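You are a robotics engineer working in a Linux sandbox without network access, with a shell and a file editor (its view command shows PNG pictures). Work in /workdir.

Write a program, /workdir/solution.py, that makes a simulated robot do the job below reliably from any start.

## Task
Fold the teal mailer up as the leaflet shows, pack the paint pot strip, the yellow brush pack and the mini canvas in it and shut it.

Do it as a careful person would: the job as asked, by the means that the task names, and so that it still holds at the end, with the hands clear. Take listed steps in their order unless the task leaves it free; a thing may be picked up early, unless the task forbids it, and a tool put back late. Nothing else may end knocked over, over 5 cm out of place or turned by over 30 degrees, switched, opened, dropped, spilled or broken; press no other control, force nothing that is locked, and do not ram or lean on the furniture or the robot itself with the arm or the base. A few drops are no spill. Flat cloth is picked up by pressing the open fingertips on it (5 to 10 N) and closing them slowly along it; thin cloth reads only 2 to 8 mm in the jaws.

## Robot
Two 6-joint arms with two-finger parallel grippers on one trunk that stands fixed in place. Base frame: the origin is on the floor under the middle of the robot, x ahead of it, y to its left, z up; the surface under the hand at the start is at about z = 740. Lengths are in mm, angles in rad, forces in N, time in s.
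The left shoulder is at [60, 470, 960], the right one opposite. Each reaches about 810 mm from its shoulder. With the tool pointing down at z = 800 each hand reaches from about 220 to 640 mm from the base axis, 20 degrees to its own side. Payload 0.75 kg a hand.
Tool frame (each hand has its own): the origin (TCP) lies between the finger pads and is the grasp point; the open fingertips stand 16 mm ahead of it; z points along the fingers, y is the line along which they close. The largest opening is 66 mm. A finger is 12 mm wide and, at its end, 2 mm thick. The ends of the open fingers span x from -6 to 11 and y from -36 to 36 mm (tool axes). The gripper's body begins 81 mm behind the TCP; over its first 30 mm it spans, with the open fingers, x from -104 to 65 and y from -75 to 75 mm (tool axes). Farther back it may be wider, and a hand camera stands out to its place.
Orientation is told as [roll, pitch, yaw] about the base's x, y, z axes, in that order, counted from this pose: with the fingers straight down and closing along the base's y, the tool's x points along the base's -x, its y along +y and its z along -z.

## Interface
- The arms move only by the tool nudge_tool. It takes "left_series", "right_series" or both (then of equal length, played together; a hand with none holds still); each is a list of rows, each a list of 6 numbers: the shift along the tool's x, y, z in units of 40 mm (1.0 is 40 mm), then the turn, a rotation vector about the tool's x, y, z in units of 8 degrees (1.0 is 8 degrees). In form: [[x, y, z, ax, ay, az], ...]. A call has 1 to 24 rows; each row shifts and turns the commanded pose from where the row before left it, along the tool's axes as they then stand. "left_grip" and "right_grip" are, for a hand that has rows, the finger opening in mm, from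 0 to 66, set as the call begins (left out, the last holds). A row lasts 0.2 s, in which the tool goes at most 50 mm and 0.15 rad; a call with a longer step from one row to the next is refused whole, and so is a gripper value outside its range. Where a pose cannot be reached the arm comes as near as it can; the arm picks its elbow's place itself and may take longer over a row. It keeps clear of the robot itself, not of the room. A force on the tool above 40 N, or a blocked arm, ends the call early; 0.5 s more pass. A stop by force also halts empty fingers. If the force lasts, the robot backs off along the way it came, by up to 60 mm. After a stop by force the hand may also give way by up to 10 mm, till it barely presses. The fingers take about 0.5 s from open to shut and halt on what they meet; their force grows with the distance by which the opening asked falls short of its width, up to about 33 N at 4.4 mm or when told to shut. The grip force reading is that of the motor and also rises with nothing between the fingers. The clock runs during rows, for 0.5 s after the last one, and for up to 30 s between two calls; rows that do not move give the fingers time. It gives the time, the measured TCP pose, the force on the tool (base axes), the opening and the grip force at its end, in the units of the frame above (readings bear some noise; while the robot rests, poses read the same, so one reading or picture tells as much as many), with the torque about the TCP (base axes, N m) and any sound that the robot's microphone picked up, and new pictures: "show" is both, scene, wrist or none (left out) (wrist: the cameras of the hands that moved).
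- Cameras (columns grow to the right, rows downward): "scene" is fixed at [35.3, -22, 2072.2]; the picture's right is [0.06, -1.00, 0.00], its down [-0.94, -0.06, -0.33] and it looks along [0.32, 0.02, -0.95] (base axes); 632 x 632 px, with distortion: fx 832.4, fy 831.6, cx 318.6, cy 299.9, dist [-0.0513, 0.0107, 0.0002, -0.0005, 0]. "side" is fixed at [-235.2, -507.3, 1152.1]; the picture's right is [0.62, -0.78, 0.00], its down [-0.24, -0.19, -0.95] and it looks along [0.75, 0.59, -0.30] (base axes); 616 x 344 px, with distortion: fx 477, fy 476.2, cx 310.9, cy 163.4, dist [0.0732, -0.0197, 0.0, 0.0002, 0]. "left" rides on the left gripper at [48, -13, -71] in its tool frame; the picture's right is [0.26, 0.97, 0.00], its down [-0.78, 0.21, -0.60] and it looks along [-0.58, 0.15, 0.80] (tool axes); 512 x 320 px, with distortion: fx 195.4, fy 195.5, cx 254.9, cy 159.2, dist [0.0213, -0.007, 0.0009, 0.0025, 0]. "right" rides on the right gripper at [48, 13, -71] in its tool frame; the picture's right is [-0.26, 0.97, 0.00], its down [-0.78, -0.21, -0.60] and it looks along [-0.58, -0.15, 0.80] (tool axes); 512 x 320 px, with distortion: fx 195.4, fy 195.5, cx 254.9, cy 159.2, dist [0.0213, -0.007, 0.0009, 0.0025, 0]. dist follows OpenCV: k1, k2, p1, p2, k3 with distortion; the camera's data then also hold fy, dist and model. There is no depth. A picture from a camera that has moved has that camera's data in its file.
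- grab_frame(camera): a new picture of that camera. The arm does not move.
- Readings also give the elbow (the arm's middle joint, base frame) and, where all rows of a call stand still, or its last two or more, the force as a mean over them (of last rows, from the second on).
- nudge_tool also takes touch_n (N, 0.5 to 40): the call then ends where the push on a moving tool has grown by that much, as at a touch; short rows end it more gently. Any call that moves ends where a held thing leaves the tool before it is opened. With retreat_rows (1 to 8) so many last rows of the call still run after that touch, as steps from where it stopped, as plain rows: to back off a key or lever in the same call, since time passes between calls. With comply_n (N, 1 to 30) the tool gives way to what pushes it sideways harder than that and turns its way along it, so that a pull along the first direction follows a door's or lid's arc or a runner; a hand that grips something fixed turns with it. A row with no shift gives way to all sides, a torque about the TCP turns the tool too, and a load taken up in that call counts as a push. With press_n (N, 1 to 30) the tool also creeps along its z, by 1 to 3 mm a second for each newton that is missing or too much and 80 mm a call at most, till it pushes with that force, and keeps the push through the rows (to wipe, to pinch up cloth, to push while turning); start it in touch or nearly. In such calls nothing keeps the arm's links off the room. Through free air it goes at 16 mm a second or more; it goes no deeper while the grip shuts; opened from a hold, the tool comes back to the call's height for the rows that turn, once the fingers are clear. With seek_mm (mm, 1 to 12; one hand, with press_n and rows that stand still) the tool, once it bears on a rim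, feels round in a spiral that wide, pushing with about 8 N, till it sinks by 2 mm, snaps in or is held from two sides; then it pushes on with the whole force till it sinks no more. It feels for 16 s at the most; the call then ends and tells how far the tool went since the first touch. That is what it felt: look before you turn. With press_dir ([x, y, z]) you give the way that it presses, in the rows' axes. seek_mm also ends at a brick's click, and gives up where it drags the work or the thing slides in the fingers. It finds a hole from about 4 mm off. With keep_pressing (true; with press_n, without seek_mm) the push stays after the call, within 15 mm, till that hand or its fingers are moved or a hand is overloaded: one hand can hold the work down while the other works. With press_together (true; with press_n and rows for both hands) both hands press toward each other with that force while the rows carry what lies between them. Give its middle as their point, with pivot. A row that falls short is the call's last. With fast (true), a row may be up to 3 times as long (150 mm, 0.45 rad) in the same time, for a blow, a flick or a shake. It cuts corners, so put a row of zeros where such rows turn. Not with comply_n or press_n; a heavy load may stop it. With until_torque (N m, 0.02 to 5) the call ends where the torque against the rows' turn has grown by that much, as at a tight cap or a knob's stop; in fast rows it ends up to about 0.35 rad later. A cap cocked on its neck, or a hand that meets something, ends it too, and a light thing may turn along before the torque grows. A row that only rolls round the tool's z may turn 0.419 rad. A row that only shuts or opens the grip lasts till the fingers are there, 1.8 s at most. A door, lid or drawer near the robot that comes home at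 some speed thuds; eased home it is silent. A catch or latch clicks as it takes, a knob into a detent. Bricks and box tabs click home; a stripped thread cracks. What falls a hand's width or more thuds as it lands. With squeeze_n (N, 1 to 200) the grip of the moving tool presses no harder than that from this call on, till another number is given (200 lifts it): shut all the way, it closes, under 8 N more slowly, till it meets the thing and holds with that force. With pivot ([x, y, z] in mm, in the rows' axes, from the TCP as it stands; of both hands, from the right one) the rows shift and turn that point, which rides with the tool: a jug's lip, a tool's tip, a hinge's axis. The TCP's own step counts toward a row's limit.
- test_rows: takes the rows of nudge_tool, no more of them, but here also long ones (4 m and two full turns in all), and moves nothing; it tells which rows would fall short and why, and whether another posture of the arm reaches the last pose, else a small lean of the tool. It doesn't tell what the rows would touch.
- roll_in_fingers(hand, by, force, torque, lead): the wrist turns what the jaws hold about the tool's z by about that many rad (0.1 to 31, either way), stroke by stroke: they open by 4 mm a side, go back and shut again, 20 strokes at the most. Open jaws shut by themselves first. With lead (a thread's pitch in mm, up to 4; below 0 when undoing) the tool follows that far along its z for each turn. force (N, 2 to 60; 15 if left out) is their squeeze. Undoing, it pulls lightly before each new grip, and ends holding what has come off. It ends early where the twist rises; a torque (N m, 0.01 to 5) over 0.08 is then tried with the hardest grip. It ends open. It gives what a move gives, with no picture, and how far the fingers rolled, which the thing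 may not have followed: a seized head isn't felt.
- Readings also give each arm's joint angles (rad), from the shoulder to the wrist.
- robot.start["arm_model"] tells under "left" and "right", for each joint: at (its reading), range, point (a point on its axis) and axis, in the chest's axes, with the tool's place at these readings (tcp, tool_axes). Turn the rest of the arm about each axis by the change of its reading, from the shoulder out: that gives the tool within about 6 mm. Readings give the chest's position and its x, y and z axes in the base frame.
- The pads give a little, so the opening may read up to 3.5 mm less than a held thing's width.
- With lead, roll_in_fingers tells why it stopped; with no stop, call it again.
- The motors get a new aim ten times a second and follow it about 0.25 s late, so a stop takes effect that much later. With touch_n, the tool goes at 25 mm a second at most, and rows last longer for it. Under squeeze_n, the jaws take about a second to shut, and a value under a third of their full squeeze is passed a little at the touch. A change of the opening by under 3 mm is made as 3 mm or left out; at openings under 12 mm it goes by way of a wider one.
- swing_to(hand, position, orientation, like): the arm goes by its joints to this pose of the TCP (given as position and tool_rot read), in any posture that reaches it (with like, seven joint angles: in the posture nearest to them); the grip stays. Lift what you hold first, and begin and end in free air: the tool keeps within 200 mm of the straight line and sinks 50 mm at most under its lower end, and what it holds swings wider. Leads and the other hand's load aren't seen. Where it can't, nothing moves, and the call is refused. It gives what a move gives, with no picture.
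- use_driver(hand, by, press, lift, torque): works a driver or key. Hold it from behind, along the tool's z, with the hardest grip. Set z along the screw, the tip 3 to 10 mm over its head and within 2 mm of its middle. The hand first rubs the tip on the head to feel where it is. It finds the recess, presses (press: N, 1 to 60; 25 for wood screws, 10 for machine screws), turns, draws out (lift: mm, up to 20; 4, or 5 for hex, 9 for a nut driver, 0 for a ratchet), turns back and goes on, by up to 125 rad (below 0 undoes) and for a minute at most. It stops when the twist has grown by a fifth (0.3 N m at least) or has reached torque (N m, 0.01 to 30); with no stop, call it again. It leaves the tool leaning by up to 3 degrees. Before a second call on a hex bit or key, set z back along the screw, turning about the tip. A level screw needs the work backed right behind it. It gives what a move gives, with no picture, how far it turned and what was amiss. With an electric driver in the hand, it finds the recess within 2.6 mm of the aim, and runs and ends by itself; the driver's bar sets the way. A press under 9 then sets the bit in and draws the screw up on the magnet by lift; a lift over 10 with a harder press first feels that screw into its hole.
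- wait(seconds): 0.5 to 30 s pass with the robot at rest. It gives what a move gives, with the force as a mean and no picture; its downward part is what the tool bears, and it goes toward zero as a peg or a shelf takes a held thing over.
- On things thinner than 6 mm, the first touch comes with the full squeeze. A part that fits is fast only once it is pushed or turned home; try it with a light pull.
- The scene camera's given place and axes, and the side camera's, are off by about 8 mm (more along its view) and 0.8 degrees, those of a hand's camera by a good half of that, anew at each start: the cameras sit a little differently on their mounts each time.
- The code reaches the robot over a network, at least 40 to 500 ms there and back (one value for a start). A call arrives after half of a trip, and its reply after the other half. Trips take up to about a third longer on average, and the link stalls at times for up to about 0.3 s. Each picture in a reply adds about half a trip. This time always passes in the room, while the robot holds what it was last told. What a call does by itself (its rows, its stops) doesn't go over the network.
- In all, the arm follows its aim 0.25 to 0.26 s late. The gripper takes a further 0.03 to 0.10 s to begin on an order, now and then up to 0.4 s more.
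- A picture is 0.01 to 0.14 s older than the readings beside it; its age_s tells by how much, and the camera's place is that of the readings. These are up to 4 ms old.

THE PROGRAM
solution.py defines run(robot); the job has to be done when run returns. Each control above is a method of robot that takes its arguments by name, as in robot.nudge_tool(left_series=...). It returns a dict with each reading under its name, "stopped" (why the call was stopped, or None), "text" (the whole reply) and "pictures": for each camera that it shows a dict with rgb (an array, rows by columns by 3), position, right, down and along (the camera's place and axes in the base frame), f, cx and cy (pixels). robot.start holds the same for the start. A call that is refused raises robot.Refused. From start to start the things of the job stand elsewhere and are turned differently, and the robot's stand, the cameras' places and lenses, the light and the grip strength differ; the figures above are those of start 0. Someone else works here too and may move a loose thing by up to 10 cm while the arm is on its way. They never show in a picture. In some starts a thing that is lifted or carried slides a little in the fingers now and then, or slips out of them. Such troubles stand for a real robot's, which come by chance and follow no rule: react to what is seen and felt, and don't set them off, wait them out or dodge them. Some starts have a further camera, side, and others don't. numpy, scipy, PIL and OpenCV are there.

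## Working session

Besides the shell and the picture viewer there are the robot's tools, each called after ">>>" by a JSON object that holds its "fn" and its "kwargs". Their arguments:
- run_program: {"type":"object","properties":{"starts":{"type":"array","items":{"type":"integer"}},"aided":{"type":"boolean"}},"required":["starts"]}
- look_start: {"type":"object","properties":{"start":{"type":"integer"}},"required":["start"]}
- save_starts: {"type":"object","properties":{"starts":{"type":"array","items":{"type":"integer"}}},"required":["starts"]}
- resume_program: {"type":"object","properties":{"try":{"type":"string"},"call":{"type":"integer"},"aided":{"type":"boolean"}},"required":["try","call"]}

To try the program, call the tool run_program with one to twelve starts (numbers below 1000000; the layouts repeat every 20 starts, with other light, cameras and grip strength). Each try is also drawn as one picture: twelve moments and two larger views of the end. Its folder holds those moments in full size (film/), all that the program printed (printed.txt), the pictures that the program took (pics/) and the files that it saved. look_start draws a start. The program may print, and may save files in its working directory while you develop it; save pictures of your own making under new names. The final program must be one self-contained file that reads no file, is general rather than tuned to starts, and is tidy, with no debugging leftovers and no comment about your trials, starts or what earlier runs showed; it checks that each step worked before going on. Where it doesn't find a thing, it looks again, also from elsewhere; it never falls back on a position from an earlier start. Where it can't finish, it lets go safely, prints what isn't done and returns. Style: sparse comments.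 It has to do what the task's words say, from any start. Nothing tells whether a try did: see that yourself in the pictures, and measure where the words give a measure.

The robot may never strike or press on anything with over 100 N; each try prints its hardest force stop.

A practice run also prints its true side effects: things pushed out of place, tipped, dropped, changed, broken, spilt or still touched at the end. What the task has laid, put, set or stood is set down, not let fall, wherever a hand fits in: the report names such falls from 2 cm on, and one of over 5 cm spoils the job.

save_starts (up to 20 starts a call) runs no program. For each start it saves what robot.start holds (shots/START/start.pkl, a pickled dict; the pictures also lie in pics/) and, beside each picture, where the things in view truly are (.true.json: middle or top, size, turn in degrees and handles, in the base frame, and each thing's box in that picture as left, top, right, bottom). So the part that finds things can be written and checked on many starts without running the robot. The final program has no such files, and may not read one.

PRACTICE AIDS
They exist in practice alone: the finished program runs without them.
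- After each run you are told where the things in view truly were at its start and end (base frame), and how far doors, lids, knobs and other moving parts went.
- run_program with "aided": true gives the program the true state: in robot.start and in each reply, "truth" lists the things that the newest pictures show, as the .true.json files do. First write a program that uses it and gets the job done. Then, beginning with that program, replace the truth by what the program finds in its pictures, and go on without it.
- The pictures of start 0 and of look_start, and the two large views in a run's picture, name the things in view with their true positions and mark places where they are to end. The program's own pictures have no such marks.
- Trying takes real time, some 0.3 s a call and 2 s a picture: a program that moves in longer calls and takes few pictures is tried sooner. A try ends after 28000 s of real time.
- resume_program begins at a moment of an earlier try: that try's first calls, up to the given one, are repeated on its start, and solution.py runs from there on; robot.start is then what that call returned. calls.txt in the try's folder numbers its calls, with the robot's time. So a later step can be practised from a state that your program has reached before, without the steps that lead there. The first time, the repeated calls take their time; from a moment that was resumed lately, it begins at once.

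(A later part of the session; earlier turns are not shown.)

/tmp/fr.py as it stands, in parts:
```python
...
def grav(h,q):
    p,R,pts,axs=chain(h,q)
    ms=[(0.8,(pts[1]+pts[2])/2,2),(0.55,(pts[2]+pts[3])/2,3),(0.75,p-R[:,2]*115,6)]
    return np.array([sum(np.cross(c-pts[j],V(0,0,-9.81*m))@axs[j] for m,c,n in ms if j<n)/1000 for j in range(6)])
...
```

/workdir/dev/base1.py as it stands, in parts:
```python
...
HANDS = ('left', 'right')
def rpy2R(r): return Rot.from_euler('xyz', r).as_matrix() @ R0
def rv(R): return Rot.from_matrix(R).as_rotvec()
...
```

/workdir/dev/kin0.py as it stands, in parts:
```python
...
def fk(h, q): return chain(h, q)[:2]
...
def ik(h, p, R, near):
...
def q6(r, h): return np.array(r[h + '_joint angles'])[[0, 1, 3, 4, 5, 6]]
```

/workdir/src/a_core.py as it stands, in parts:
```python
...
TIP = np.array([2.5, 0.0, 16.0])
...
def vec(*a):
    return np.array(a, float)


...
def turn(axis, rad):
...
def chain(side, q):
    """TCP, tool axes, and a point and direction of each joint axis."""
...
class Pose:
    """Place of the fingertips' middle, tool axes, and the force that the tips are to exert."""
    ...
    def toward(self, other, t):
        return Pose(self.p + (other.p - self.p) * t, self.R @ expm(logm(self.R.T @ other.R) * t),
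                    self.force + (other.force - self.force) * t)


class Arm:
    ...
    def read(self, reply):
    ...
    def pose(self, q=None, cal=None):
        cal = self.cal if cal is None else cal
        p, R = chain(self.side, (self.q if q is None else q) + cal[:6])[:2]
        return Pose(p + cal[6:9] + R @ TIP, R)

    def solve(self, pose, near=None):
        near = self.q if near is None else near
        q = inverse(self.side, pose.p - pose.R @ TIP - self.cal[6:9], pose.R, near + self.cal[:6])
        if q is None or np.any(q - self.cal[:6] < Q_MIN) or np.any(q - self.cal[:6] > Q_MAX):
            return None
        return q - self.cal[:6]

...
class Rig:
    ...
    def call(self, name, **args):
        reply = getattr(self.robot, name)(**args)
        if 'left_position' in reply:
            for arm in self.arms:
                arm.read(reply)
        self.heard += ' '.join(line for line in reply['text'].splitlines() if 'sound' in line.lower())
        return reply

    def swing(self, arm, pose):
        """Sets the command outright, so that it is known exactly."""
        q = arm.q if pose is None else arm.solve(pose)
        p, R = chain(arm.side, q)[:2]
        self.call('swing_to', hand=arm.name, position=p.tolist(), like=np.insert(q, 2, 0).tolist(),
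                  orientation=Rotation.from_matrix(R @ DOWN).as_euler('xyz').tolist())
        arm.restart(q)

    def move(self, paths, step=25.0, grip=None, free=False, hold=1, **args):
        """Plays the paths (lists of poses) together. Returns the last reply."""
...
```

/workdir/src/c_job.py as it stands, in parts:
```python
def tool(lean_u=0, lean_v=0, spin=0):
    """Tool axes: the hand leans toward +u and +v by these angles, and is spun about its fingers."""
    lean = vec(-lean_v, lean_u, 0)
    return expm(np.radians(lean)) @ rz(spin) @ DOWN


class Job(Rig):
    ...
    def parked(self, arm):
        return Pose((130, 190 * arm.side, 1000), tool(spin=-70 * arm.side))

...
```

>>> {"fn": "run_program", "kwargs": {"starts": [16,7], "aided": true}}

```text
start 16: the program ran to its end; ended at 94 s after 31 calls; force stops 0; side effects: none; picture: runs/007_start16/film.png
truly, at the start (base frame, mm): teal mailer middle [350.0, -20.0, 741.0], turned -93.0 degrees; paint pot strip middle [442.0, 382.0, 749.0], turned 10.0 degrees; teal mailer inside top [354.0, -20.0, 743.0], turned -93.0 degrees; yellow brush pack middle [593.0, -249.0, 748.0], turned 50.0 degrees; mini canvas middle [454.0, -358.0, 748.0], turned 92.0 degrees; teal mailer left wall top middle [360.0, 146.0, 741.0], turned to 0.0 degrees (shut 90.0, open 0.0); teal mailer left inner wall middle [362.0, 178.0, 741.0], turned to 0.0 degrees (shut 90.0, open 0.0); teal mailer left outer wall middle [358.0, 113.0, 741.0], turned to 0.0 degrees (shut 90.0, open 0.0); teal mailer left back ear middle [447.0, 102.0, 741.0], turned to 0.0 degrees (shut 90.0, open 0.0); teal mailer left front ear middle [268.0, 112.0, 741.0], turned to -0.0 degrees (shut 90.0, open 0.0); teal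 mailer left lid wing middle [538.0, 83.0, 741.0], turned to 0.0 degrees (shut 90.0, open 0.0); teal mailer back wall middle [441.0, -25.0, 741.0], turned to -0.0 degrees (shut 90.0, open 0.0); teal mailer right wall top middle [341.0, -185.0, 741.0], turned to 0.0 degrees (shut 90.0, open 0.0); teal mailer right inner wall middle [339.0, -218.0, 741.0], turned to 0.0 degrees (shut 90.0, open 0.0); teal mailer right outer wall middle [343.0, -153.0, 741.0], turned to 0.0 degrees (shut 90.0, open 0.0); teal mailer right back ear middle [433.0, -152.0, 741.0], turned to 0.0 degrees (shut 90.0, open 0.0)
truly, at the end (base frame, mm): teal mailer middle [348.0, -18.0, 741.0], turned -93.0 degrees; paint pot strip middle [442.0, 382.0, 749.0], turned 10.0 degrees; teal mailer inside top [352.0, -18.0, 743.0], turned -93.0 degrees; yellow brush pack middle [593.0, -249.0, 748.0], turned 50.0 degrees; mini canvas middle [454.0, -358.0, 748.0], turned 92.0 degrees; teal mailer back wall middle [439.0, -22.0, 742.0], turned to 0.0 degrees (shut 90.0, open 0.0); teal mailer left back ear middle [444.0, 105.0, 742.0], turned to 0.0 degrees (shut 90.0, open 0.0); teal mailer left outer wall middle [354.0, 115.0, 742.0], turned to 0.0 degrees (shut 90.0, open 0.0); teal mailer left wall top middle [356.0, 148.0, 742.0], turned to -0.0 degrees (shut 90.0, open 0.0); teal mailer lid middle [528.0, -27.0, 742.0], turned to -0.0 degrees (shut 90.0, open 0.0); teal mailer left lid wing middle [535.0, 87.0, 742.0], turned to 0.0 degrees (shut 90.0, open 0.0); teal mailer left inner wall middle [358.0, 180.0, 742.0], turned to -0.0 degrees (shut 90.0, open 0.0); teal mailer front wall middle [257.0, -13.0, 742.0], turned to -0.0 degrees (shut 90.0, open 0.0); teal mailer left front ear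 middle [265.0, 114.0, 742.0], turned to -0.0 degrees (shut 90.0, open 0.0); teal mailer right back ear middle [431.0, -149.0, 742.0], turned to 0.0 degrees (shut 90.0, open 0.0); teal mailer right outer wall middle [341.0, -150.0, 742.0], turned to 0.0 degrees (shut 90.0, open 0.0)
truly, parts that move: teal mailer left wall top turns from 90 (shut) to 0 (open) degrees: 0 at the start, 0 to 0 on the way, -0 at the end; teal mailer left inner wall turns from 90 (shut) to 0 (open) degrees: 0 at the start, 0 to 0 on the way, -0 at the end; teal mailer left outer wall turns from 90 (shut) to 0 (open) degrees: 0 at the start, 0 to 0 on the way, 0 at the end; teal mailer left back ear turns from 90 (shut) to 0 (open) degrees: 0 at the start, 0 to 0 on the way, 0 at the end; teal mailer left front ear turns from 90 (shut) to 0 (open) degrees: -0 at the start, -0 to -0 on the way, -0 at the end; teal mailer left lid wing turns from 90 (shut) to 0 (open) degrees: 0 at the start, 0 to 0 on the way, 0 at the end; teal mailer back wall turns from 90 (shut) to 0 (open) degrees: -0 at the start, -0 to 0.1 on the way, 0 at the end; teal mailer right wall top turns from 90 (shut) to 0 (open) degrees: 0 at the start, 0 to 0 on the way, 0 at the end
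24 cpu 3.055579369 n 16 misfit [0.5 0.8 1.4 1.3 1.  1.  0.8 0.9 1.2 0.6 0.9 1.2 1.  1.1 0.8 1.  1.1] place [351.9 -18.9  -2.7] true [351.9 -18.9  -2.7] fix [ 1.2 -2.   0.5]
24 [-1.4 -0.4  0.   3.2  0.9  1.6] [ 0.9  1.8 -0.1  6.  -0.1 -6.4] [ 0.4 -0.3 -0.1] lag [-0.2 -6.9 -3.6  1.8  2.2 -1.7 -0.8 -6.9 -6.4 -0.7  2.1  1.1]
24 [ 0.5 -0.4  0.3  0.9 -3.6 -0.4] [-5.5 -4.3 -0.3  4.9  0.2 -0. ] [ 0.3 -0.5 -0. ] lag [ 0.7 -6.9 -3.8  1.1 -0.5  1.  -0.2 -6.9 -4.2  2.3 -1.1  0.8]
24 checkpoint cal
25 up L [ 59.6  63.2 117.5] e[-0.4  3.2 -2.5] F[-6  4  0] w0 | box [-0.1 -0.  -0. ] t0 z0 
26 near L [59.8 60.9 10.8] e[-0.2  0.9 -1.2] F[-1  1  1] w0 | box [-0.1 -0.  -0. ] t0 z0 
27 again L [59.5 60.3 10. ] e[-0.5  0.3 -2. ] F[ 4 -3 -2] w0 | box [-0.1 -0.  -0. ] t0 z0 
28 wait L [59.2 59.9 10.9] e[-0.8 -0.1 -1.1] F[ 3 -3 -2] w0 | box [-0.1 -0.  -0. ] t0 z0 
29 5N L [60.  61.3  7. ] e[0.  1.3 4.3] F[-4  5 16] w0 | box [-0.1 -0.  -0. ] t0 z1 
30 20N L [59.7 61.2  6.9] e[-0.3  1.2  4.2] F[ 1 -3 28] w0 | box [-0.1 -0.  -0. ] t0 z1 
31 Traceback (most recent call last):
  File "solution.py", line 597, in run
    experiment(j)
    ~~~~~~~~~~^^^
  File "solution.py", line 615, in experiment
    j.move({a: P((u, v * s, 12), Rt)}, free=True); j.rep('near', a)
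    ~~~~~~^^^^^^^^^^^^^^^^^^^^^^^^^^^^^^^^^^^^^^^
  File "solution.py", line 235, in move
    raise Failed('a pose is out of the %s arm\'s reach' % arm.name)
<run_path>.Failed: a pose is out of the left arm's reach

start 7: the program ran to its end; ended at 90 s after 31 calls; force stops 0; side effects: none; picture: runs/007_start7/film.png
truly, at the start (base frame, mm): teal mailer middle [312.0, -65.0, 741.0], turned -94.0 degrees; paint pot strip middle [402.0, 263.0, 749.0], turned 17.0 degrees; teal mailer inside top [316.0, -65.0, 743.0], turned -94.0 degrees; yellow brush pack middle [558.0, -398.0, 748.0], turned -39.0 degrees; mini canvas middle [417.0, -304.0, 748.0], turned -58.0 degrees; teal mailer left front ear middle [231.0, 68.0, 741.0], turned to -0.0 degrees (shut 90.0, open 0.0); teal mailer left outer wall middle [321.0, 68.0, 741.0], turned to 0.0 degrees (shut 90.0, open 0.0); teal mailer right lid wing middle [485.0, -191.0, 741.0], turned to 0.0 degrees (shut 90.0, open 0.0); teal mailer left wall top middle [324.0, 100.0, 741.0], turned to 0.0 degrees (shut 90.0, open 0.0); teal mailer right back ear middle [393.0, -198.0, 741.0], turned to 0.0 degrees (shut 90.0, open 0.0); teal mailer right inner wall middle [298.0, -263.0, 741.0], turned to 0.0 degrees (shut 90.0, open 0.0); teal mailer left inner wall middle [326.0, 133.0, 741.0], turned to 0.0 degrees (shut 90.0, open 0.0); teal mailer front wall middle [222.0, -59.0, 741.0], turned to 0.0 degrees (shut 90.0, open 0.0); teal mailer right wall top middle [300.0, -230.0, 741.0], turned to 0.0 degrees (shut 90.0, open 0.0); teal mailer left back ear middle [410.0, 56.0, 741.0], turned to 0.0 degrees (shut 90.0, open 0.0); teal mailer right outer wall middle [303.0, -198.0, 741.0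], turned to 0.0 degrees (shut 90.0, open 0.0)
truly, at the end (base frame, mm): teal mailer middle [310.0, -63.0, 742.0], turned -94.0 degrees; paint pot strip middle [402.0, 263.0, 749.0], turned 17.0 degrees; teal mailer inside top [314.0, -63.0, 743.0], turned -94.0 degrees; yellow brush pack middle [558.0, -398.0, 748.0], turned -39.0 degrees; mini canvas middle [417.0, -304.0, 748.0], turned -58.0 degrees; teal mailer back wall middle [401.0, -69.0, 742.0], turned to 0.0 degrees (shut 90.0, open 0.0); teal mailer left back ear middle [408.0, 58.0, 742.0], turned to 0.0 degrees (shut 90.0, open 0.0); teal mailer left outer wall middle [319.0, 70.0, 742.0], turned to 0.0 degrees (shut 90.0, open 0.0); teal mailer left wall top middle [321.0, 103.0, 742.0], turned to -0.0 degrees (shut 90.0, open 0.0); teal mailer left lid wing middle [499.0, 39.0, 742.0], turned to 0.0 degrees (shut 90.0, open 0.0); teal mailer lid middle [490.0, -74.0, 742.0], turned to -0.0 degrees (shut 90.0, open 0.0); teal mailer left inner wall middle [323.0, 135.0, 742.0], turned to -0.0 degrees (shut 90.0, open 0.0); teal mailer front wall middle [220.0, -57.0, 742.0], turned to -0.0 degrees (shut 90.0, open 0.0); teal mailer left front ear middle [229.0, 70.0, 742.0], turned to -0.0 degrees (shut 90.0, open 0.0); teal mailer right back ear middle [392.0, -196.0, 742.0], turned to 0.0 degrees (shut 90.0, open 0.0); teal mailer right outer wall middle [302.0, -195.0, 742.0], turned to -0.0 degrees (shut 90.0, open 0.0)
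truly, parts that move: teal mailer left front ear turns from 90 (shut) to 0 (open) degrees: -0 at the start, -0 to -0 on the way, -0 at the end; teal mailer left outer wall turns from 90 (shut) to 0 (open) degrees: 0 at the start, 0 to 0 on the way, 0 at the end; teal mailer right lid wing turns from 90 (shut) to 0 (open) degrees: 0 at the start, 0 to 0 on the way, 0 at the end; teal mailer left wall top turns from 90 (shut) to 0 (open) degrees: 0 at the start, 0 to 0 on the way, -0 at the end; teal mailer right back ear turns from 90 (shut) to 0 (open) degrees: 0 at the start, 0 to 0 on the way, 0 at the end; teal mailer right inner wall turns from 90 (shut) to 0 (open) degrees: 0 at the start, 0 to 0 on the way, 0 at the end; teal mailer left inner wall turns from 90 (shut) to 0 (open) degrees: 0 at the start, 0 to 0 on the way, -0 at the end; teal mailer front wall turns from 90 (shut) to 0 (open) degrees: 0 at the start, 0 to 0 on the way, -0 at the end
24 cpu 2.998183776 n 15 misfit [1.1 1.5 1.5 1.2 0.3 0.6 0.9 0.7 1.3 0.8 0.4 1.1 0.7 0.4 0.6 0.9] place [316.1 -66.3  -4.2] true [316.1 -66.3  -4.2] fix [ 4.3 -0.1 -0.2]
24 [-0.2 -0.2 -0.1  1.4 -3.6 -0.3] [-7.3 -0.6 -1.6 -8.5  1.   8.4] [-0.1  0.   0. ] lag [ 0.  -6.9 -5.9  2.7  1.  -1.7 -3.4 -6.1 -3.8  0.1  0.7 -0.8]
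24 [ 0.5 -0.  -0.4 -1.  -0.1 -2.8] [ 1.7 -1.5 -0.9  4.5 -1.8 -2.6] [-0.6 -0.2 -0.1] lag [ 0.2 -6.9 -6.9  2.8  1.7 -0.6 -3.7 -6.3 -5.8 -0.4  4.  -3.6]
24 checkpoint cal
25 up L [ 59.3  62.9 118.1] e[-0.7  2.9 -1.9] F[-5  5  0] w0 | box [ 0.  -0.1  0. ] t0 z0 
26 near L [59.8 62.8 10.5] e[-0.2  2.8 -1.5] F[ 1 -1  0] w0 | box [ 0.  -0.1  0. ] t0 z0 
27 again L [60.7 60.7 10.4] e[ 0.7  0.7 -1.6] F[-5  5  1] w0 | box [ 0.  -0.1  0. ] t0 z0 
28 wait L [60.8 59.8 10.3] e[ 0.8 -0.2 -1.7] F[-3  4  1] w0 | box [ 0.  -0.1  0. ] t0 z0 
29 5N L [60.2 61.4  4.8] e[0.2 1.4 2.1] F[-1  2 12] w0 | box [ 0.  -0.1  0. ] t0 z1 
30 20N L [60.1 61.6  5.1] e[0.1 1.6 2.4] F[ 0 -2 24] w0 | box [ 0.2 -0.   0. ] t0 z1 
31 Traceback (most recent call last):
  File "solution.py", line 597, in run
    experiment(j)
    ~~~~~~~~~~^^^
  File "solution.py", line 615, in experiment
    j.move({a: P((u, v * s, 12), Rt)}, free=True); j.rep('near', a)
    ~~~~~~^^^^^^^^^^^^^^^^^^^^^^^^^^^^^^^^^^^^^^^
  File "solution.py", line 235, in move
    raise Failed('a pose is out of the %s arm\'s reach' % arm.name)
<run_path>.Failed: a pose is out of the left arm's reach
```

```bash
cd /workdir; cat > dev/x2.py <<'EOF'
def experiment(j):
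    rng = np.random.default_rng(int(j.left.q[0] * 1e4))
    j.verbose = False
    for a in j.arms: j.swing(a, j.parked(a))
    j.move({a: Pose((350, 200 * a.side, 950), tool(0, 10 * a.side, -40 * a.side)) for a in j.arms})
    for k in range(30):
        tg = {}
        for a in j.arms:
            while True:
                p = Pose((rng.uniform(300, 480), a.side * rng.uniform(130, 260), rng.uniform(850, 950)), tool(rng.uniform(-35, 45), a.side * rng.uniform(-25, 60), a.side * rng.uniform(-140, 50)))
                qs = [a.solve(a.goal.toward(p, t)) for t in np.linspace(0, 1, 8)]
                if all(q is not None and q[4] > 0.3 and q[2] > 0.6 for q in qs) and abs((p.p - p.R[:, 2] * 120)[1]) > 130: break
            tg[a] = p
        j.move(tg, step=30, hold=2)
        for m in range(3):
            tg = {a: a.pose(a.aim + rng.choice([-1, 1], 6) * np.radians(rng.uniform(.3, 2, 6))) for a in j.arms}
            j.move(tg, step=[30, 6, 3][m], hold=1)
        if k % 5 == 0: j.call('wait', seconds=4)
EOF
dev/mk x2
```

```text
(no output)
```

>>> {"fn": "run_program", "kwargs": {"starts": [16,7,3]}}

```text
start 16: the simulator could not run this start; take another

start 7: the program ran to its end; ended at 316 s after 134 calls; force stops 0; side effects: none; picture: runs/008_start7/film.png
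truly, at the start (base frame, mm): teal mailer middle [312.0, -65.0, 741.0], turned -94.0 degrees; paint pot strip middle [402.0, 263.0, 749.0], turned 17.0 degrees; teal mailer inside top [316.0, -65.0, 743.0], turned -94.0 degrees; yellow brush pack middle [558.0, -398.0, 748.0], turned -39.0 degrees; mini canvas middle [417.0, -304.0, 748.0], turned -58.0 degrees; teal mailer left front ear middle [231.0, 68.0, 741.0], turned to -0.0 degrees (shut 90.0, open 0.0); teal mailer left outer wall middle [321.0, 68.0, 741.0], turned to 0.0 degrees (shut 90.0, open 0.0); teal mailer right lid wing middle [485.0, -191.0, 741.0], turned to 0.0 degrees (shut 90.0, open 0.0); teal mailer left wall top middle [324.0, 100.0, 741.0], turned to 0.0 degrees (shut 90.0, open 0.0); teal mailer right back ear middle [393.0, -198.0, 741.0], turned to 0.0 degrees (shut 90.0, open 0.0); teal mailer right inner wall middle [298.0, -263.0, 741.0], turned to 0.0 degrees (shut 90.0, open 0.0); teal mailer left inner wall middle [326.0, 133.0, 741.0], turned to 0.0 degrees (shut 90.0, open 0.0); teal mailer front wall middle [222.0, -59.0, 741.0], turned to 0.0 degrees (shut 90.0, open 0.0); teal mailer right wall top middle [300.0, -230.0, 741.0], turned to 0.0 degrees (shut 90.0, open 0.0); teal mailer left back ear middle [410.0, 56.0, 741.0], turned to 0.0 degrees (shut 90.0, open 0.0); teal mailer right outer wall middle [303.0, -198.0, 741.0], turned to 0.0 degrees (shut 90.0, open 0.0)
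truly, at the end (base frame, mm): teal mailer middle [312.0, -65.0, 741.0], turned -94.0 degrees; paint pot strip middle [402.0, 263.0, 749.0], turned 17.0 degrees; teal mailer inside top [316.0, -65.0, 743.0], turned -94.0 degrees; yellow brush pack middle [558.0, -398.0, 748.0], turned -39.0 degrees; mini canvas middle [417.0, -304.0, 748.0], turned -58.0 degrees; teal mailer right wall top middle [300.0, -230.0, 741.0], turned to 0.0 degrees (shut 90.0, open 0.0); teal mailer right outer wall middle [303.0, -198.0, 741.0], turned to 0.0 degrees (shut 90.0, open 0.0); teal mailer right inner wall middle [298.0, -263.0, 741.0], turned to 0.0 degrees (shut 90.0, open 0.0); teal mailer right back ear middle [393.0, -198.0, 741.0], turned to 0.0 degrees (shut 90.0, open 0.0); teal mailer right front ear middle [214.0, -186.0, 741.0], turned to -0.0 degrees (shut 90.0, open 0.0); teal mailer right lid wing middle [485.0, -191.0, 741.0], turned to 0.0 degrees (shut 90.0, open 0.0); teal mailer back wall middle [403.0, -71.0, 741.0], turned to -0.0 degrees (shut 90.0, open 0.0); teal mailer front wall middle [222.0, -59.0, 741.0], turned to 0.0 degrees (shut 90.0, open 0.0); teal mailer lid middle [492.0, -78.0, 741.0], turned to -0.0 degrees (shut 90.0, open 0.0); teal mailer left inner wall middle [326.0, 133.0, 741.0], turned to 0.0 degrees (shut 90.0, open 0.0); teal mailer left wall top middle [324.0, 100.0, 741.0], turned to 0.0 degrees (shut 90.0, open 0.0)
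truly, parts that move: teal mailer left front ear turns from 90 (shut) to 0 (open) degrees: -0 at the start, -0 to -0 on the way, -0 at the end; teal mailer left outer wall turns from 90 (shut) to 0 (open) degrees: 0 at the start, 0 to 0 on the way, 0 at the end; teal mailer right lid wing turns from 90 (shut) to 0 (open) degrees: 0 at the start, 0 to 0 on the way, 0 at the end; teal mailer left wall top turns from 90 (shut) to 0 (open) degrees: 0 at the start, 0 to 0 on the way, 0 at the end; teal mailer right back ear turns from 90 (shut) to 0 (open) degrees: 0 at the start, 0 to 0 on the way, 0 at the end; teal mailer right inner wall turns from 90 (shut) to 0 (open) degrees: 0 at the start, 0 to 0 on the way, 0 at the end; teal mailer left inner wall turns from 90 (shut) to 0 (open) degrees: 0 at the start, 0 to 0 on the way, 0 at the end; teal mailer front wall turns from 90 (shut) to 0 (open) degrees: 0 at the start, 0 to 0 on the way, 0 at the end

start 3: the program ran to its end; ended at 328 s after 135 calls; force stops 0; side effects: none; picture: runs/008_start3/film.png
truly, at the start (base frame, mm): teal mailer middle [266.0, 21.0, 741.0], turned -76.0 degrees; paint pot strip middle [469.0, 351.0, 749.0], turned -97.0 degrees; teal mailer inside top [270.0, 22.0, 743.0], turned -76.0 degrees; yellow brush pack middle [486.0, -291.0, 748.0], turned 137.0 degrees; mini canvas middle [326.0, -336.0, 748.0], turned -29.0 degrees; teal mailer right inner wall middle [313.0, -172.0, 741.0], turned to 0.0 degrees (shut 90.0, open 0.0); teal mailer right wall top middle [305.0, -140.0, 741.0], turned to 0.0 degrees (shut 90.0, open 0.0); teal mailer left back ear middle [323.0, 166.0, 741.0], turned to 0.0 degrees (shut 90.0, open 0.0); teal mailer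 left outer wall middle [234.0, 150.0, 741.0], turned to 0.0 degrees (shut 90.0, open 0.0); teal mailer back wall middle [354.0, 43.0, 741.0], turned to -0.0 degrees (shut 90.0, open 0.0); teal mailer right outer wall middle [297.0, -108.0, 741.0], turned to 0.0 degrees (shut 90.0, open 0.0); teal mailer left lid wing middle [415.0, 175.0, 741.0], turned to 0.0 degrees (shut 90.0, open 0.0); teal mailer right back ear middle [383.0, -81.0, 741.0], turned to 0.0 degrees (shut 90.0, open 0.0); teal mailer left wall top middle [226.0, 182.0, 741.0], turned to 0.0 degrees (shut 90.0, open 0.0); teal mailer left inner wall middle [219.0, 213.0, 741.0], turned to 0.0 degrees (shut 90.0, open 0.0); teal mailer lid middle [441.0, 64.0, 741.0], turned to -0.0 degrees (shut 90.0, open 0.0)
truly, at the end (base frame, mm): teal mailer middle [266.0, 21.0, 741.0], turned -76.0 degrees; paint pot strip middle [469.0, 351.0, 749.0], turned -97.0 degrees; teal mailer inside top [270.0, 22.0, 743.0], turned -76.0 degrees; yellow brush pack middle [486.0, -291.0, 748.0], turned 137.0 degrees; mini canvas middle [326.0, -336.0, 748.0], turned -29.0 degrees; teal mailer right inner wall middle [313.0, -172.0, 741.0], turned to 0.0 degrees (shut 90.0, open 0.0); teal mailer right back ear middle [383.0, -81.0, 741.0], turned to 0.0 degrees (shut 90.0, open 0.0); teal mailer right wall top middle [305.0, -140.0, 741.0], turned to 0.0 degrees (shut 90.0, open 0.0); teal mailer left lid wing middle [415.0, 175.0, 741.0], turned to 0.0 degrees (shut 90.0, open 0.0); teal mailer right outer wall middle [297.0, -108.0, 741.0], turned to 0.0 degrees (shut 90.0, open 0.0); teal mailer right lid wing middle [469.0, -46.0, 741.0], turned to 0.0 degrees (shut 90.0, open 0.0); teal mailer left back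 ear middle [323.0, 166.0, 741.0], turned to 0.0 degrees (shut 90.0, open 0.0); teal mailer left inner wall middle [219.0, 213.0, 741.0], turned to 0.0 degrees (shut 90.0, open 0.0); teal mailer left wall top middle [226.0, 182.0, 741.0], turned to 0.0 degrees (shut 90.0, open 0.0); teal mailer left outer wall middle [234.0, 150.0, 741.0], turned to 0.0 degrees (shut 90.0, open 0.0); teal mailer right front ear middle [209.0, -124.0, 741.0], turned to -0.0 degrees (shut 90.0, open 0.0)
truly, parts that move: teal mailer right inner wall turns from 90 (shut) to 0 (open) degrees: 0 at the start, 0 to 0 on the way, 0 at the end; teal mailer right wall top turns from 90 (shut) to 0 (open) degrees: 0 at the start, 0 to 0 on the way, 0 at the end; teal mailer left back ear turns from 90 (shut) to 0 (open) degrees: 0 at the start, 0 to 0 on the way, 0 at the end; teal mailer left outer wall turns from 90 (shut) to 0 (open) degrees: 0 at the start, 0 to 0 on the way, 0 at the end; teal mailer back wall turns from 90 (shut) to 0 (open) degrees: -0 at the start, -0 to -0 on the way, -0 at the end; teal mailer right outer wall turns from 90 (shut) to 0 (open) degrees: 0 at the start, 0 to 0 on the way, 0 at the end; teal mailer left lid wing turns from 90 (shut) to 0 (open) degrees: 0 at the start, 0 to 0 on the way, 0 at the end; teal mailer right back ear turns from 90 (shut) to 0 (open) degrees: 0 at the start, 0 to 0 on the way, 0 at the end
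```

```bash
cd /workdir; cat > /tmp/fr2.py <<'EOF'
exec(open('/workdir/src/a_core.py').read())
import pickle
np.set_printoptions(precision=2,suppress=True,linewidth=200)
def basis(side,q):
    p,R,pts,ax=chain(side,q); g=vec(0,0,-9.81e-3)
    tq=lambda r,n: np.array([np.cross(r,g)@ax[j] if j<n else 0 for j in range(6)])
    B=turn(2,-side*q[0])@turn(1,q[1])
    return np.array([tq(B[:,2]*300,2),tq(B[:,0]*300,2),tq(pts[3]-pts[2],3),tq(R[:,2]*100,5),tq(R[:,0]*100,6),tq(R[:,1]*100,6)]).T
D={}
for st in (7,3):
    L=pickle.load(open(f'/workdir/runs/008_start{st}/log.pkl','rb'))
    for h,side in (('left',1),('right',-1)):
        E=[];S=[];G=[];W=[];dq=[]
        for a,b in zip(L[2:],L[3:]):
            a,nm,b=a[h],b['name'],b[h]
            if nm=='wait': W.append(np.degrees(b['q']-a['q'])*a['way']); continue
            E.append(np.degrees(b['cmd']-b['q']));S.append(b['way']);G.append(basis(side,b['q']));dq.append(np.degrees(b['q']-a['q']))
        D[st,h]=list(map(np.array,(E,S,G,dq)))
        print(st,h,'creep',np.mean(W,0),np.std(W,0))
for j in range(6):
    for k,(E,S,G,dq) in D.items():
        ok=dq[:,j]*S[:,j]>0.1
        cols=[i for i in range(6) if np.abs(G[:,j,i]).max()>1e-6]
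        A=np.c_[G[:,j][:,cols],np.ones(len(E)),S[:,j]]
        c=np.linalg.lstsq(A[ok],E[ok,j],rcond=None)[0]
        g=np.abs(G[:,j][:,cols]@c[:len(cols)]) if cols else np.zeros(len(E))
        A=np.c_[A,S[:,j]*g]
        w=np.ones(ok.sum())
        for _ in range(5):
            c=np.linalg.lstsq(A[ok]*w[:,None],E[ok,j]*w,rcond=None)[0]; r=E[ok,j]-A[ok]@c; w=1/np.sqrt(1+(r/.08)**2)
        print('J%d'%(j+1),k,ok.sum(),c,'sd %.2f mad %.2f'%(r.std(),np.median(np.abs(r))))
EOF
python3 /tmp/fr2.py
```

```text
7 left creep [ 0.05  0.06  0.14  0.01  0.06 -0.06] [0.03 0.03 0.11 0.09 0.06 0.06]
7 right creep [ 0.05  0.05  0.11 -0.01  0.03  0.02] [0.02 0.03 0.07 0.03 0.06 0.04]
3 left creep [ 0.06  0.07  0.13  0.07 -0.02  0.02] [0.03 0.04 0.05 0.07 0.07 0.05]
3 right creep [ 0.06  0.1   0.1   0.02 -0.01 -0.02] [0.03 0.05 0.08 0.08 0.08 0.08]
J1 (7, 'left') 122 [-0.    0.23  0.  ] sd 0.13 mad 0.08
J1 (7, 'right') 119 [0.02 0.32 0.  ] sd 0.12 mad 0.06
J1 (3, 'left') 115 [0.06 0.26 0.  ] sd 0.13 mad 0.08
J1 (3, 'right') 115 [0.02 0.22 0.  ] sd 0.12 mad 0.08
J2 (7, 'left') 118 [-0.14  0.09 -0.11  0.06  0.02  0.04 -0.89  0.2   0.48] sd 0.13 mad 0.08
J2 (7, 'right') 118 [-0.31 -0.02 -0.41 -0.25 -0.   -0.04  0.44 -0.2   0.54] sd 0.16 mad 0.10
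J2 (3, 'left') 113 [-0.34  0.07 -0.05 -0.31 -0.01 -0.02 -0.56  0.59  0.32] sd 0.16 mad 0.10
J2 (3, 'right') 116 [-0.63 -0.43 -0.1  -0.35 -0.05  0.03  1.16 -0.08  0.4 ] sd 0.18 mad 0.12
J3 (7, 'left') 117 [-0.17  0.    0.12 -0.07 -0.04  0.22  0.4 ] sd 0.20 mad 0.11
J3 (7, 'right') 122 [-0.11  0.02  0.    0.06 -0.17  0.6  -0.67] sd 0.24 mad 0.16
J3 (3, 'left') 111 [-0.24  0.14 -0.02 -0.03 -0.16  0.53 -0.17] sd 0.22 mad 0.15
J3 (3, 'right') 118 [-0.29 -0.39 -0.33 -0.05 -0.3   0.22  0.25] sd 0.30 mad 0.21
J4 (7, 'left') 123 [-0.33  0.09 -0.05 -0.02  0.1  -0.06] sd 0.16 mad 0.10
J4 (7, 'right') 116 [-0.55  0.01 -0.06 -0.04  0.09  0.11] sd 0.17 mad 0.08
J4 (3, 'left') 116 [-0.54 -0.    0.08 -0.09  0.09  0.24] sd 0.22 mad 0.11
J4 (3, 'right') 115 [-0.35 -0.02  0.02  0.06  0.04  0.55] sd 0.26 mad 0.13
J5 (7, 'left') 115 [-0.47 -0.1   0.07  0.01  0.04  0.25] sd 0.17 mad 0.14
J5 (7, 'right') 119 [-0.42  0.03  0.01 -0.07 -0.    0.6 ] sd 0.17 mad 0.10
J5 (3, 'left') 113 [-0.33 -0.09  0.08  0.05  0.03  0.49] sd 0.21 mad 0.11
J5 (3, 'right') 114 [ 0.17 -0.2   0.    0.24  0.11 -0.21] sd 0.27 mad 0.20
J6 (7, 'left') 124 [ 0.01  0.04 -0.05  0.31  0.83] sd 0.23 mad 0.14
J6 (7, 'right') 122 [-0.02  0.16 -0.13  0.16  0.69] sd 0.25 mad 0.15
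J6 (3, 'left') 116 [ 0.03  0.06  0.14  0.24 -0.95] sd 0.24 mad 0.13
J6 (3, 'right') 118 [-0.14  0.01  0.16  0.28 -0.01] sd 0.41 mad 0.22
```

```bash
cd /workdir; cat > /tmp/fr3.py <<'EOF'
exec(open('/tmp/fr2.py').read().split('D={}')[0])
W,H=330,150
rowsim=[]
def plot(x,y,s,xl,yl,t):
    im=np.full((H,W,3),255,np.uint8)
    for v in np.arange(-3,3,.5):
        yy=int(H-(v-yl[0])/(yl[1]-yl[0])*H); cv2.line(im,(0,yy),(W,yy),(220,220,220) if v else (120,120,120))
    for a,b,c in zip(x,y,s): cv2.circle(im,(int((a-xl[0])/(xl[1]-xl[0])*W),int(H-(b-yl[0])/(yl[1]-yl[0])*H)),2,(0,0,255) if c>0 else (255,0,0),-1)
    cv2.putText(im,t,(2,12),0,.4,(0,0,0)); im[:,-1]=0; im[-1]=0
    return im
st,h,side=3,'right',-1
for j in range(6):
  r=[]
  for st,h,side in ((3,'right',-1),(7,'left',1)):
    L=pickle.load(open(f'/workdir/runs/008_start{st}/log.pkl','rb'))
    X=[(b[h],a[h],b['t']-a['t']) for a,b in zip(L[2:],L[3:]) if b['name']!='wait']
    E=np.array([np.degrees(b['cmd']-b['q'])[j] for b,a,t in X]); S=[b['way'][j] for b,a,t in X]; q=np.array([np.degrees(b['q'][j]) for b,a,t in X])
    dq=np.array([np.degrees(b['q']-a['q'])[j] for b,a,t in X]); m=np.median(E); yl=(m-1.3,m+1.3)
    r+=[plot(np.arange(len(E)),E,S,(0,len(E)),yl,'J%d time'%(j+1)),plot(np.sign(dq)*np.log1p(abs(dq)*3),E,S,(-5,5),yl,'dq'),plot(q,E,S,(q.min(),q.max()),yl,'q')]
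  rowsim.append(np.hstack(r))
cv2.imwrite('/workdir/tmp/m.png',np.vstack(rowsim))
for b,a,t in X[:8]: print(np.degrees(b['q'])/(360/4096))
EOF
python3 /tmp/fr3.py
```

```text
[ 408.69  113.59 1209.46  168.79  744.09 -732.21]
[ 419.46  116.02 1197.31  161.76  750.12 -753.41]
[ 431.11  114.9  1183.08  155.06  765.91 -758.5 ]
[ 414.63  109.71 1163.53  159.89  772.11 -746.86]
[ 625.81  338.04 1079.87 -485.86  758.83  120.54]
[ 644.03  329.77 1088.34 -469.68  753.48  106.45]
[ 620.2   314.28 1094.13 -447.24  768.89  112.8 ]
[ 606.07  297.63 1103.96 -467.46  780.03  108.46]
```

View /workdir/tmp/m.png

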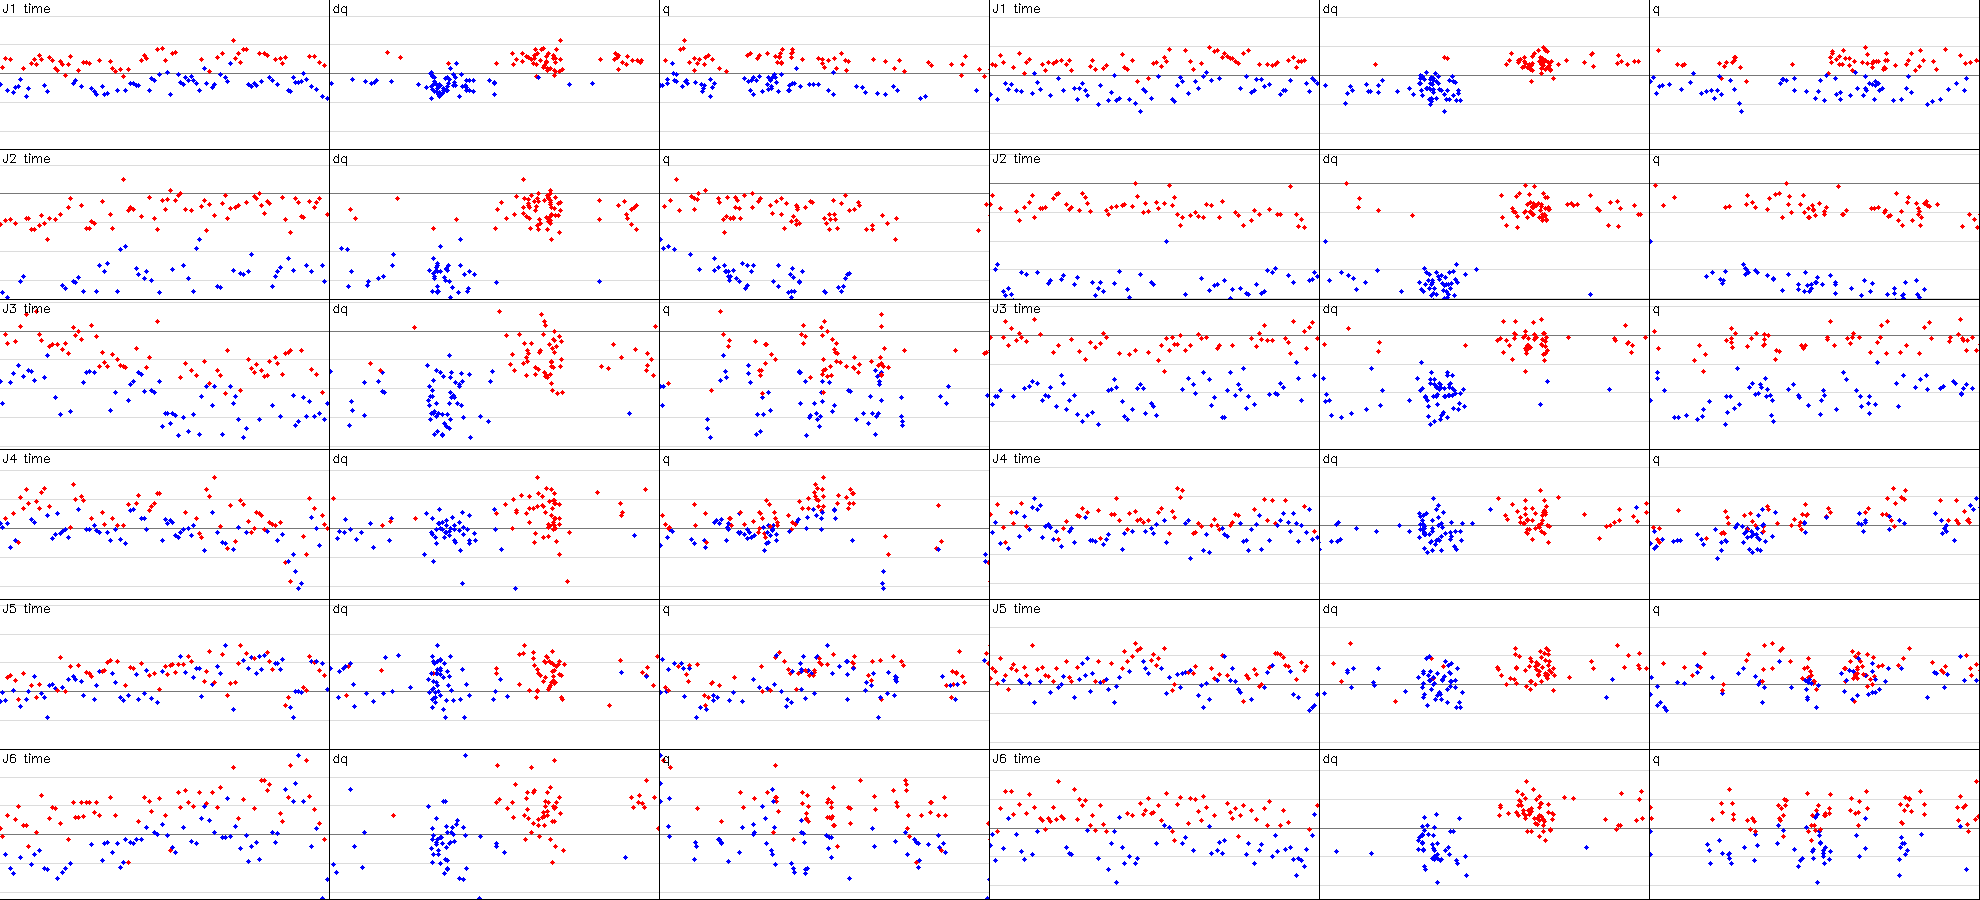

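```bash
cd /workdir; cat > /tmp/fr4.py <<'EOF'
exec(open('/tmp/fr2.py').read().split('D={}')[0])
D=[]
for st in (7,3):
    L=pickle.load(open(f'/workdir/runs/008_start{st}/log.pkl','rb'))
    for h,side in (('left',1),('right',-1)):
        X=[(b[h],a[h]) for a,b in zip(L[2:],L[3:]) if b['name']!='wait']
        E=np.array([np.degrees(b['cmd']-b['q']) for b,a in X]); S=np.array([b['way'] for b,a in X]); G=np.array([basis(side,b['q']) for b,a in X]); Q=np.array([b['q'] for b,a in X])
        D.append((side,E,S,G,Q))
E,S,G,Q=[np.concatenate([d[i] for d in D]) for i in (1,2,3,4)]
Gt=G@vec(.4+.55+.75,0.2*1.3,.275+.75,.75*.85,0,0)
Rs=[]
for j in range(6):
    A=np.c_[Gt[:,j],np.ones(len(E)),S[:,j],S[:,j]*np.abs(Gt[:,j])]
    c=np.linalg.lstsq(A,E[:,j],rcond=None)[0]; Rs.append(E[:,j]-A@c); print(j+1,np.round(c*100),Rs[-1].std(),'G',Gt[:,j].mean(),Gt[:,j].std())
Rs=np.array(Rs).T;i=0
for side,E,S,G,Q in D:
    r=Rs[i:i+len(E)];i+=len(E)
    tip=[]
    for q,e in zip(Q,r):
        p,R,pts,ax=chain(side,q); e=np.radians(e); tip.append(np.r_[e@np.cross(ax,p+R@TIP-pts),np.degrees(e@ax)])
    tip=np.array(tip)
    print('tip sd',tip.std(0),'mean',tip.mean(0),'diff sd',np.diff(tip,axis=0).std(0)/1.41,'autocorr',[round(np.mean([np.corrcoef(r[k:,j],r[:-k,j])[0,1] for j in range(6)]),2) for k in (1,2,3,4,8,16)])
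    print('    joints diff sd', np.diff(r,axis=0).std(0)/1.41)
print(np.corrcoef(np.diff(Rs,axis=0).T))
EOF
python3 /tmp/fr4.py
```

```text
1 [ 0.  2. 25.  0.] 0.1310575905951909 G 0.0 0.0
2 [-16. -12.  23.   8.] 0.18542189318712185 G 5.116395732524343 1.0300401560888643
3 [-15. -28.  42.  -1.] 0.29320631810608155 G 2.5451244493856637 0.30406767538224505
4 [-67.  -2.   7.  27.] 0.2195129842210432 G -0.10507502614119472 0.20779965385575044
5 [-43.   8.  -0.  42.] 0.23717330500898845 G -0.13486236723703757 0.19118869730275867
6 [ 0.  2. 25.  0.] 0.32383834566956643 G 0.0 0.0
tip sd [0.75 0.79 0.73 0.14 0.15 0.18] mean [-0.27  0.24  0.56 -0.04 -0.02 -0.06] diff sd [0.61 0.65 0.61 0.14 0.14 0.16] autocorr [np.float64(0.25), np.float64(0.23), np.float64(0.15), np.float64(0.14), np.float64(0.08), np.float64(0.03)]
    joints diff sd [0.11 0.11 0.18 0.15 0.17 0.22]
tip sd [0.85 0.8  0.71 0.12 0.14 0.15] mean [-0.36 -0.29 -0.62  0.04  0.01  0.11] diff sd [0.68 0.72 0.59 0.11 0.13 0.14] autocorr [np.float64(0.31), np.float64(0.21), np.float64(0.24), np.float64(0.09), np.float64(0.11), np.float64(0.03)]
    joints diff sd [0.12 0.12 0.18 0.16 0.15 0.23]
tip sd [0.83 0.89 0.71 0.15 0.18 0.17] mean [ 0.16 -0.25 -0.22  0.05  0.03  0.  ] diff sd [0.67 0.79 0.62 0.13 0.19 0.15] autocorr [np.float64(0.26), np.float64(0.16), np.float64(0.18), np.float64(0.1), np.float64(0.17), np.float64(0.05)]
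    joints diff sd [0.12 0.12 0.18 0.21 0.18 0.24]
tip sd [0.79 0.82 0.67 0.13 0.17 0.19] mean [ 0.24  0.4   0.3  -0.04  0.14 -0.07] diff sd [0.61 0.59 0.58 0.12 0.14 0.17] autocorr [np.float64(0.56), np.float64(0.43), np.float64(0.37), np.float64(0.3), np.float64(0.15), np.float64(0.19)]
    joints diff sd [0.09 0.13 0.19 0.18 0.2  0.25]
[[ 1.   -0.14 -0.01 -0.14 -0.14  0.36]
 [-0.14  1.   -0.68  0.03  0.55 -0.05]
 [-0.01 -0.68  1.    0.1  -0.64 -0.11]
 [-0.14  0.03  0.1   1.    0.04 -0.56]
 [-0.14  0.55 -0.64  0.04  1.   -0.08]
 [ 0.36 -0.05 -0.11 -0.56 -0.08  1.  ]]
```

```bash
cd /workdir; cat > /tmp/fr5.py <<'EOF'
exec(open('/tmp/fr.py').read().split('for st in')[0])
for st in (16,7):
    L=pickle.load(open(f'/workdir/runs/006_start{st}/log.pkl','rb'))
    for h in HANDS:
        E=[];E2=[];D=[];prev=None;dd=[];dc=[]
        for r in L:
            q=q6(r,h); pm=np.array(r[h+'_position']); Rm=rpy2R(r[h+'_tool_rot']); qm=ik(h,pm,Rm,q); qc=ik(h,*r['cmd'][h],q)
            p,R=fk(h,q)
            if prev is not None and r['tag']=='small' and np.abs(qc-prev).max()>0.01:
                E.append(np.degrees(qc-qm));E2.append(np.degrees(qc-q));D.append(np.c_[np.sign(qc-prev),grav(h,q),np.ones(6),np.sign(qc-prev)*abs(grav(h,q))])
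                dd.append(np.r_[pm-p,np.degrees(rv(Rm@R.T))])
            if r.get('pictures') and h in r['pictures']:
                c=r['pictures'][h]; dc.append(np.r_[R.T@(c['position']-p),Rm.T@(c['position']-pm),np.degrees(R.T@c['along']),np.degrees(Rm.T@c['along'])])
            prev=qc
        E,E2,D=map(np.array,(E,E2,D))
        f=lambda E:np.array([np.std(E[:,j]-D[:,j]@np.linalg.lstsq(D[:,j],E[:,j],rcond=None)[0]) for j in range(6)])
        print(st,h,'pose',f(E),'joints',f(E2),'pose-fk',np.std(dd,0),'cam',np.std(dc,0))
EOF
python3 /tmp/fr5.py
```

```text
16 left pose [0.09 0.15 0.3  0.24 0.24 0.24] joints [0.1  0.15 0.3  0.24 0.23 0.24] pose-fk [0.34 0.23 0.38 0.05 0.06 0.07] cam [0.29 0.79 0.35 0.34 0.64 0.29 0.04 0.07 0.03 0.03 0.05 0.02]
16 right pose [0.1  0.18 0.26 0.42 0.26 0.49] joints [0.1  0.17 0.25 0.44 0.25 0.5 ] pose-fk [0.3  0.26 0.34 0.05 0.06 0.06] cam [0.31 0.22 0.24 0.3  0.24 0.17 0.07 0.05 0.04 0.06 0.05 0.04]
7 left pose [0.09 0.17 0.37 0.33 0.26 0.31] joints [0.09 0.16 0.35 0.34 0.25 0.3 ] pose-fk [0.35 0.29 0.39 0.06 0.08 0.06] cam [0.42 0.66 0.42 0.41 0.62 0.25 0.05 0.06 0.04 0.05 0.05 0.04]
7 right pose [0.09 0.15 0.26 0.33 0.23 0.3 ] joints [0.1  0.14 0.23 0.32 0.2  0.29] pose-fk [0.3  0.26 0.35 0.07 0.06 0.06] cam [0.25 0.29 0.31 0.24 0.26 0.18 0.05 0.06 0.03 0.04 0.06 0.03]
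```

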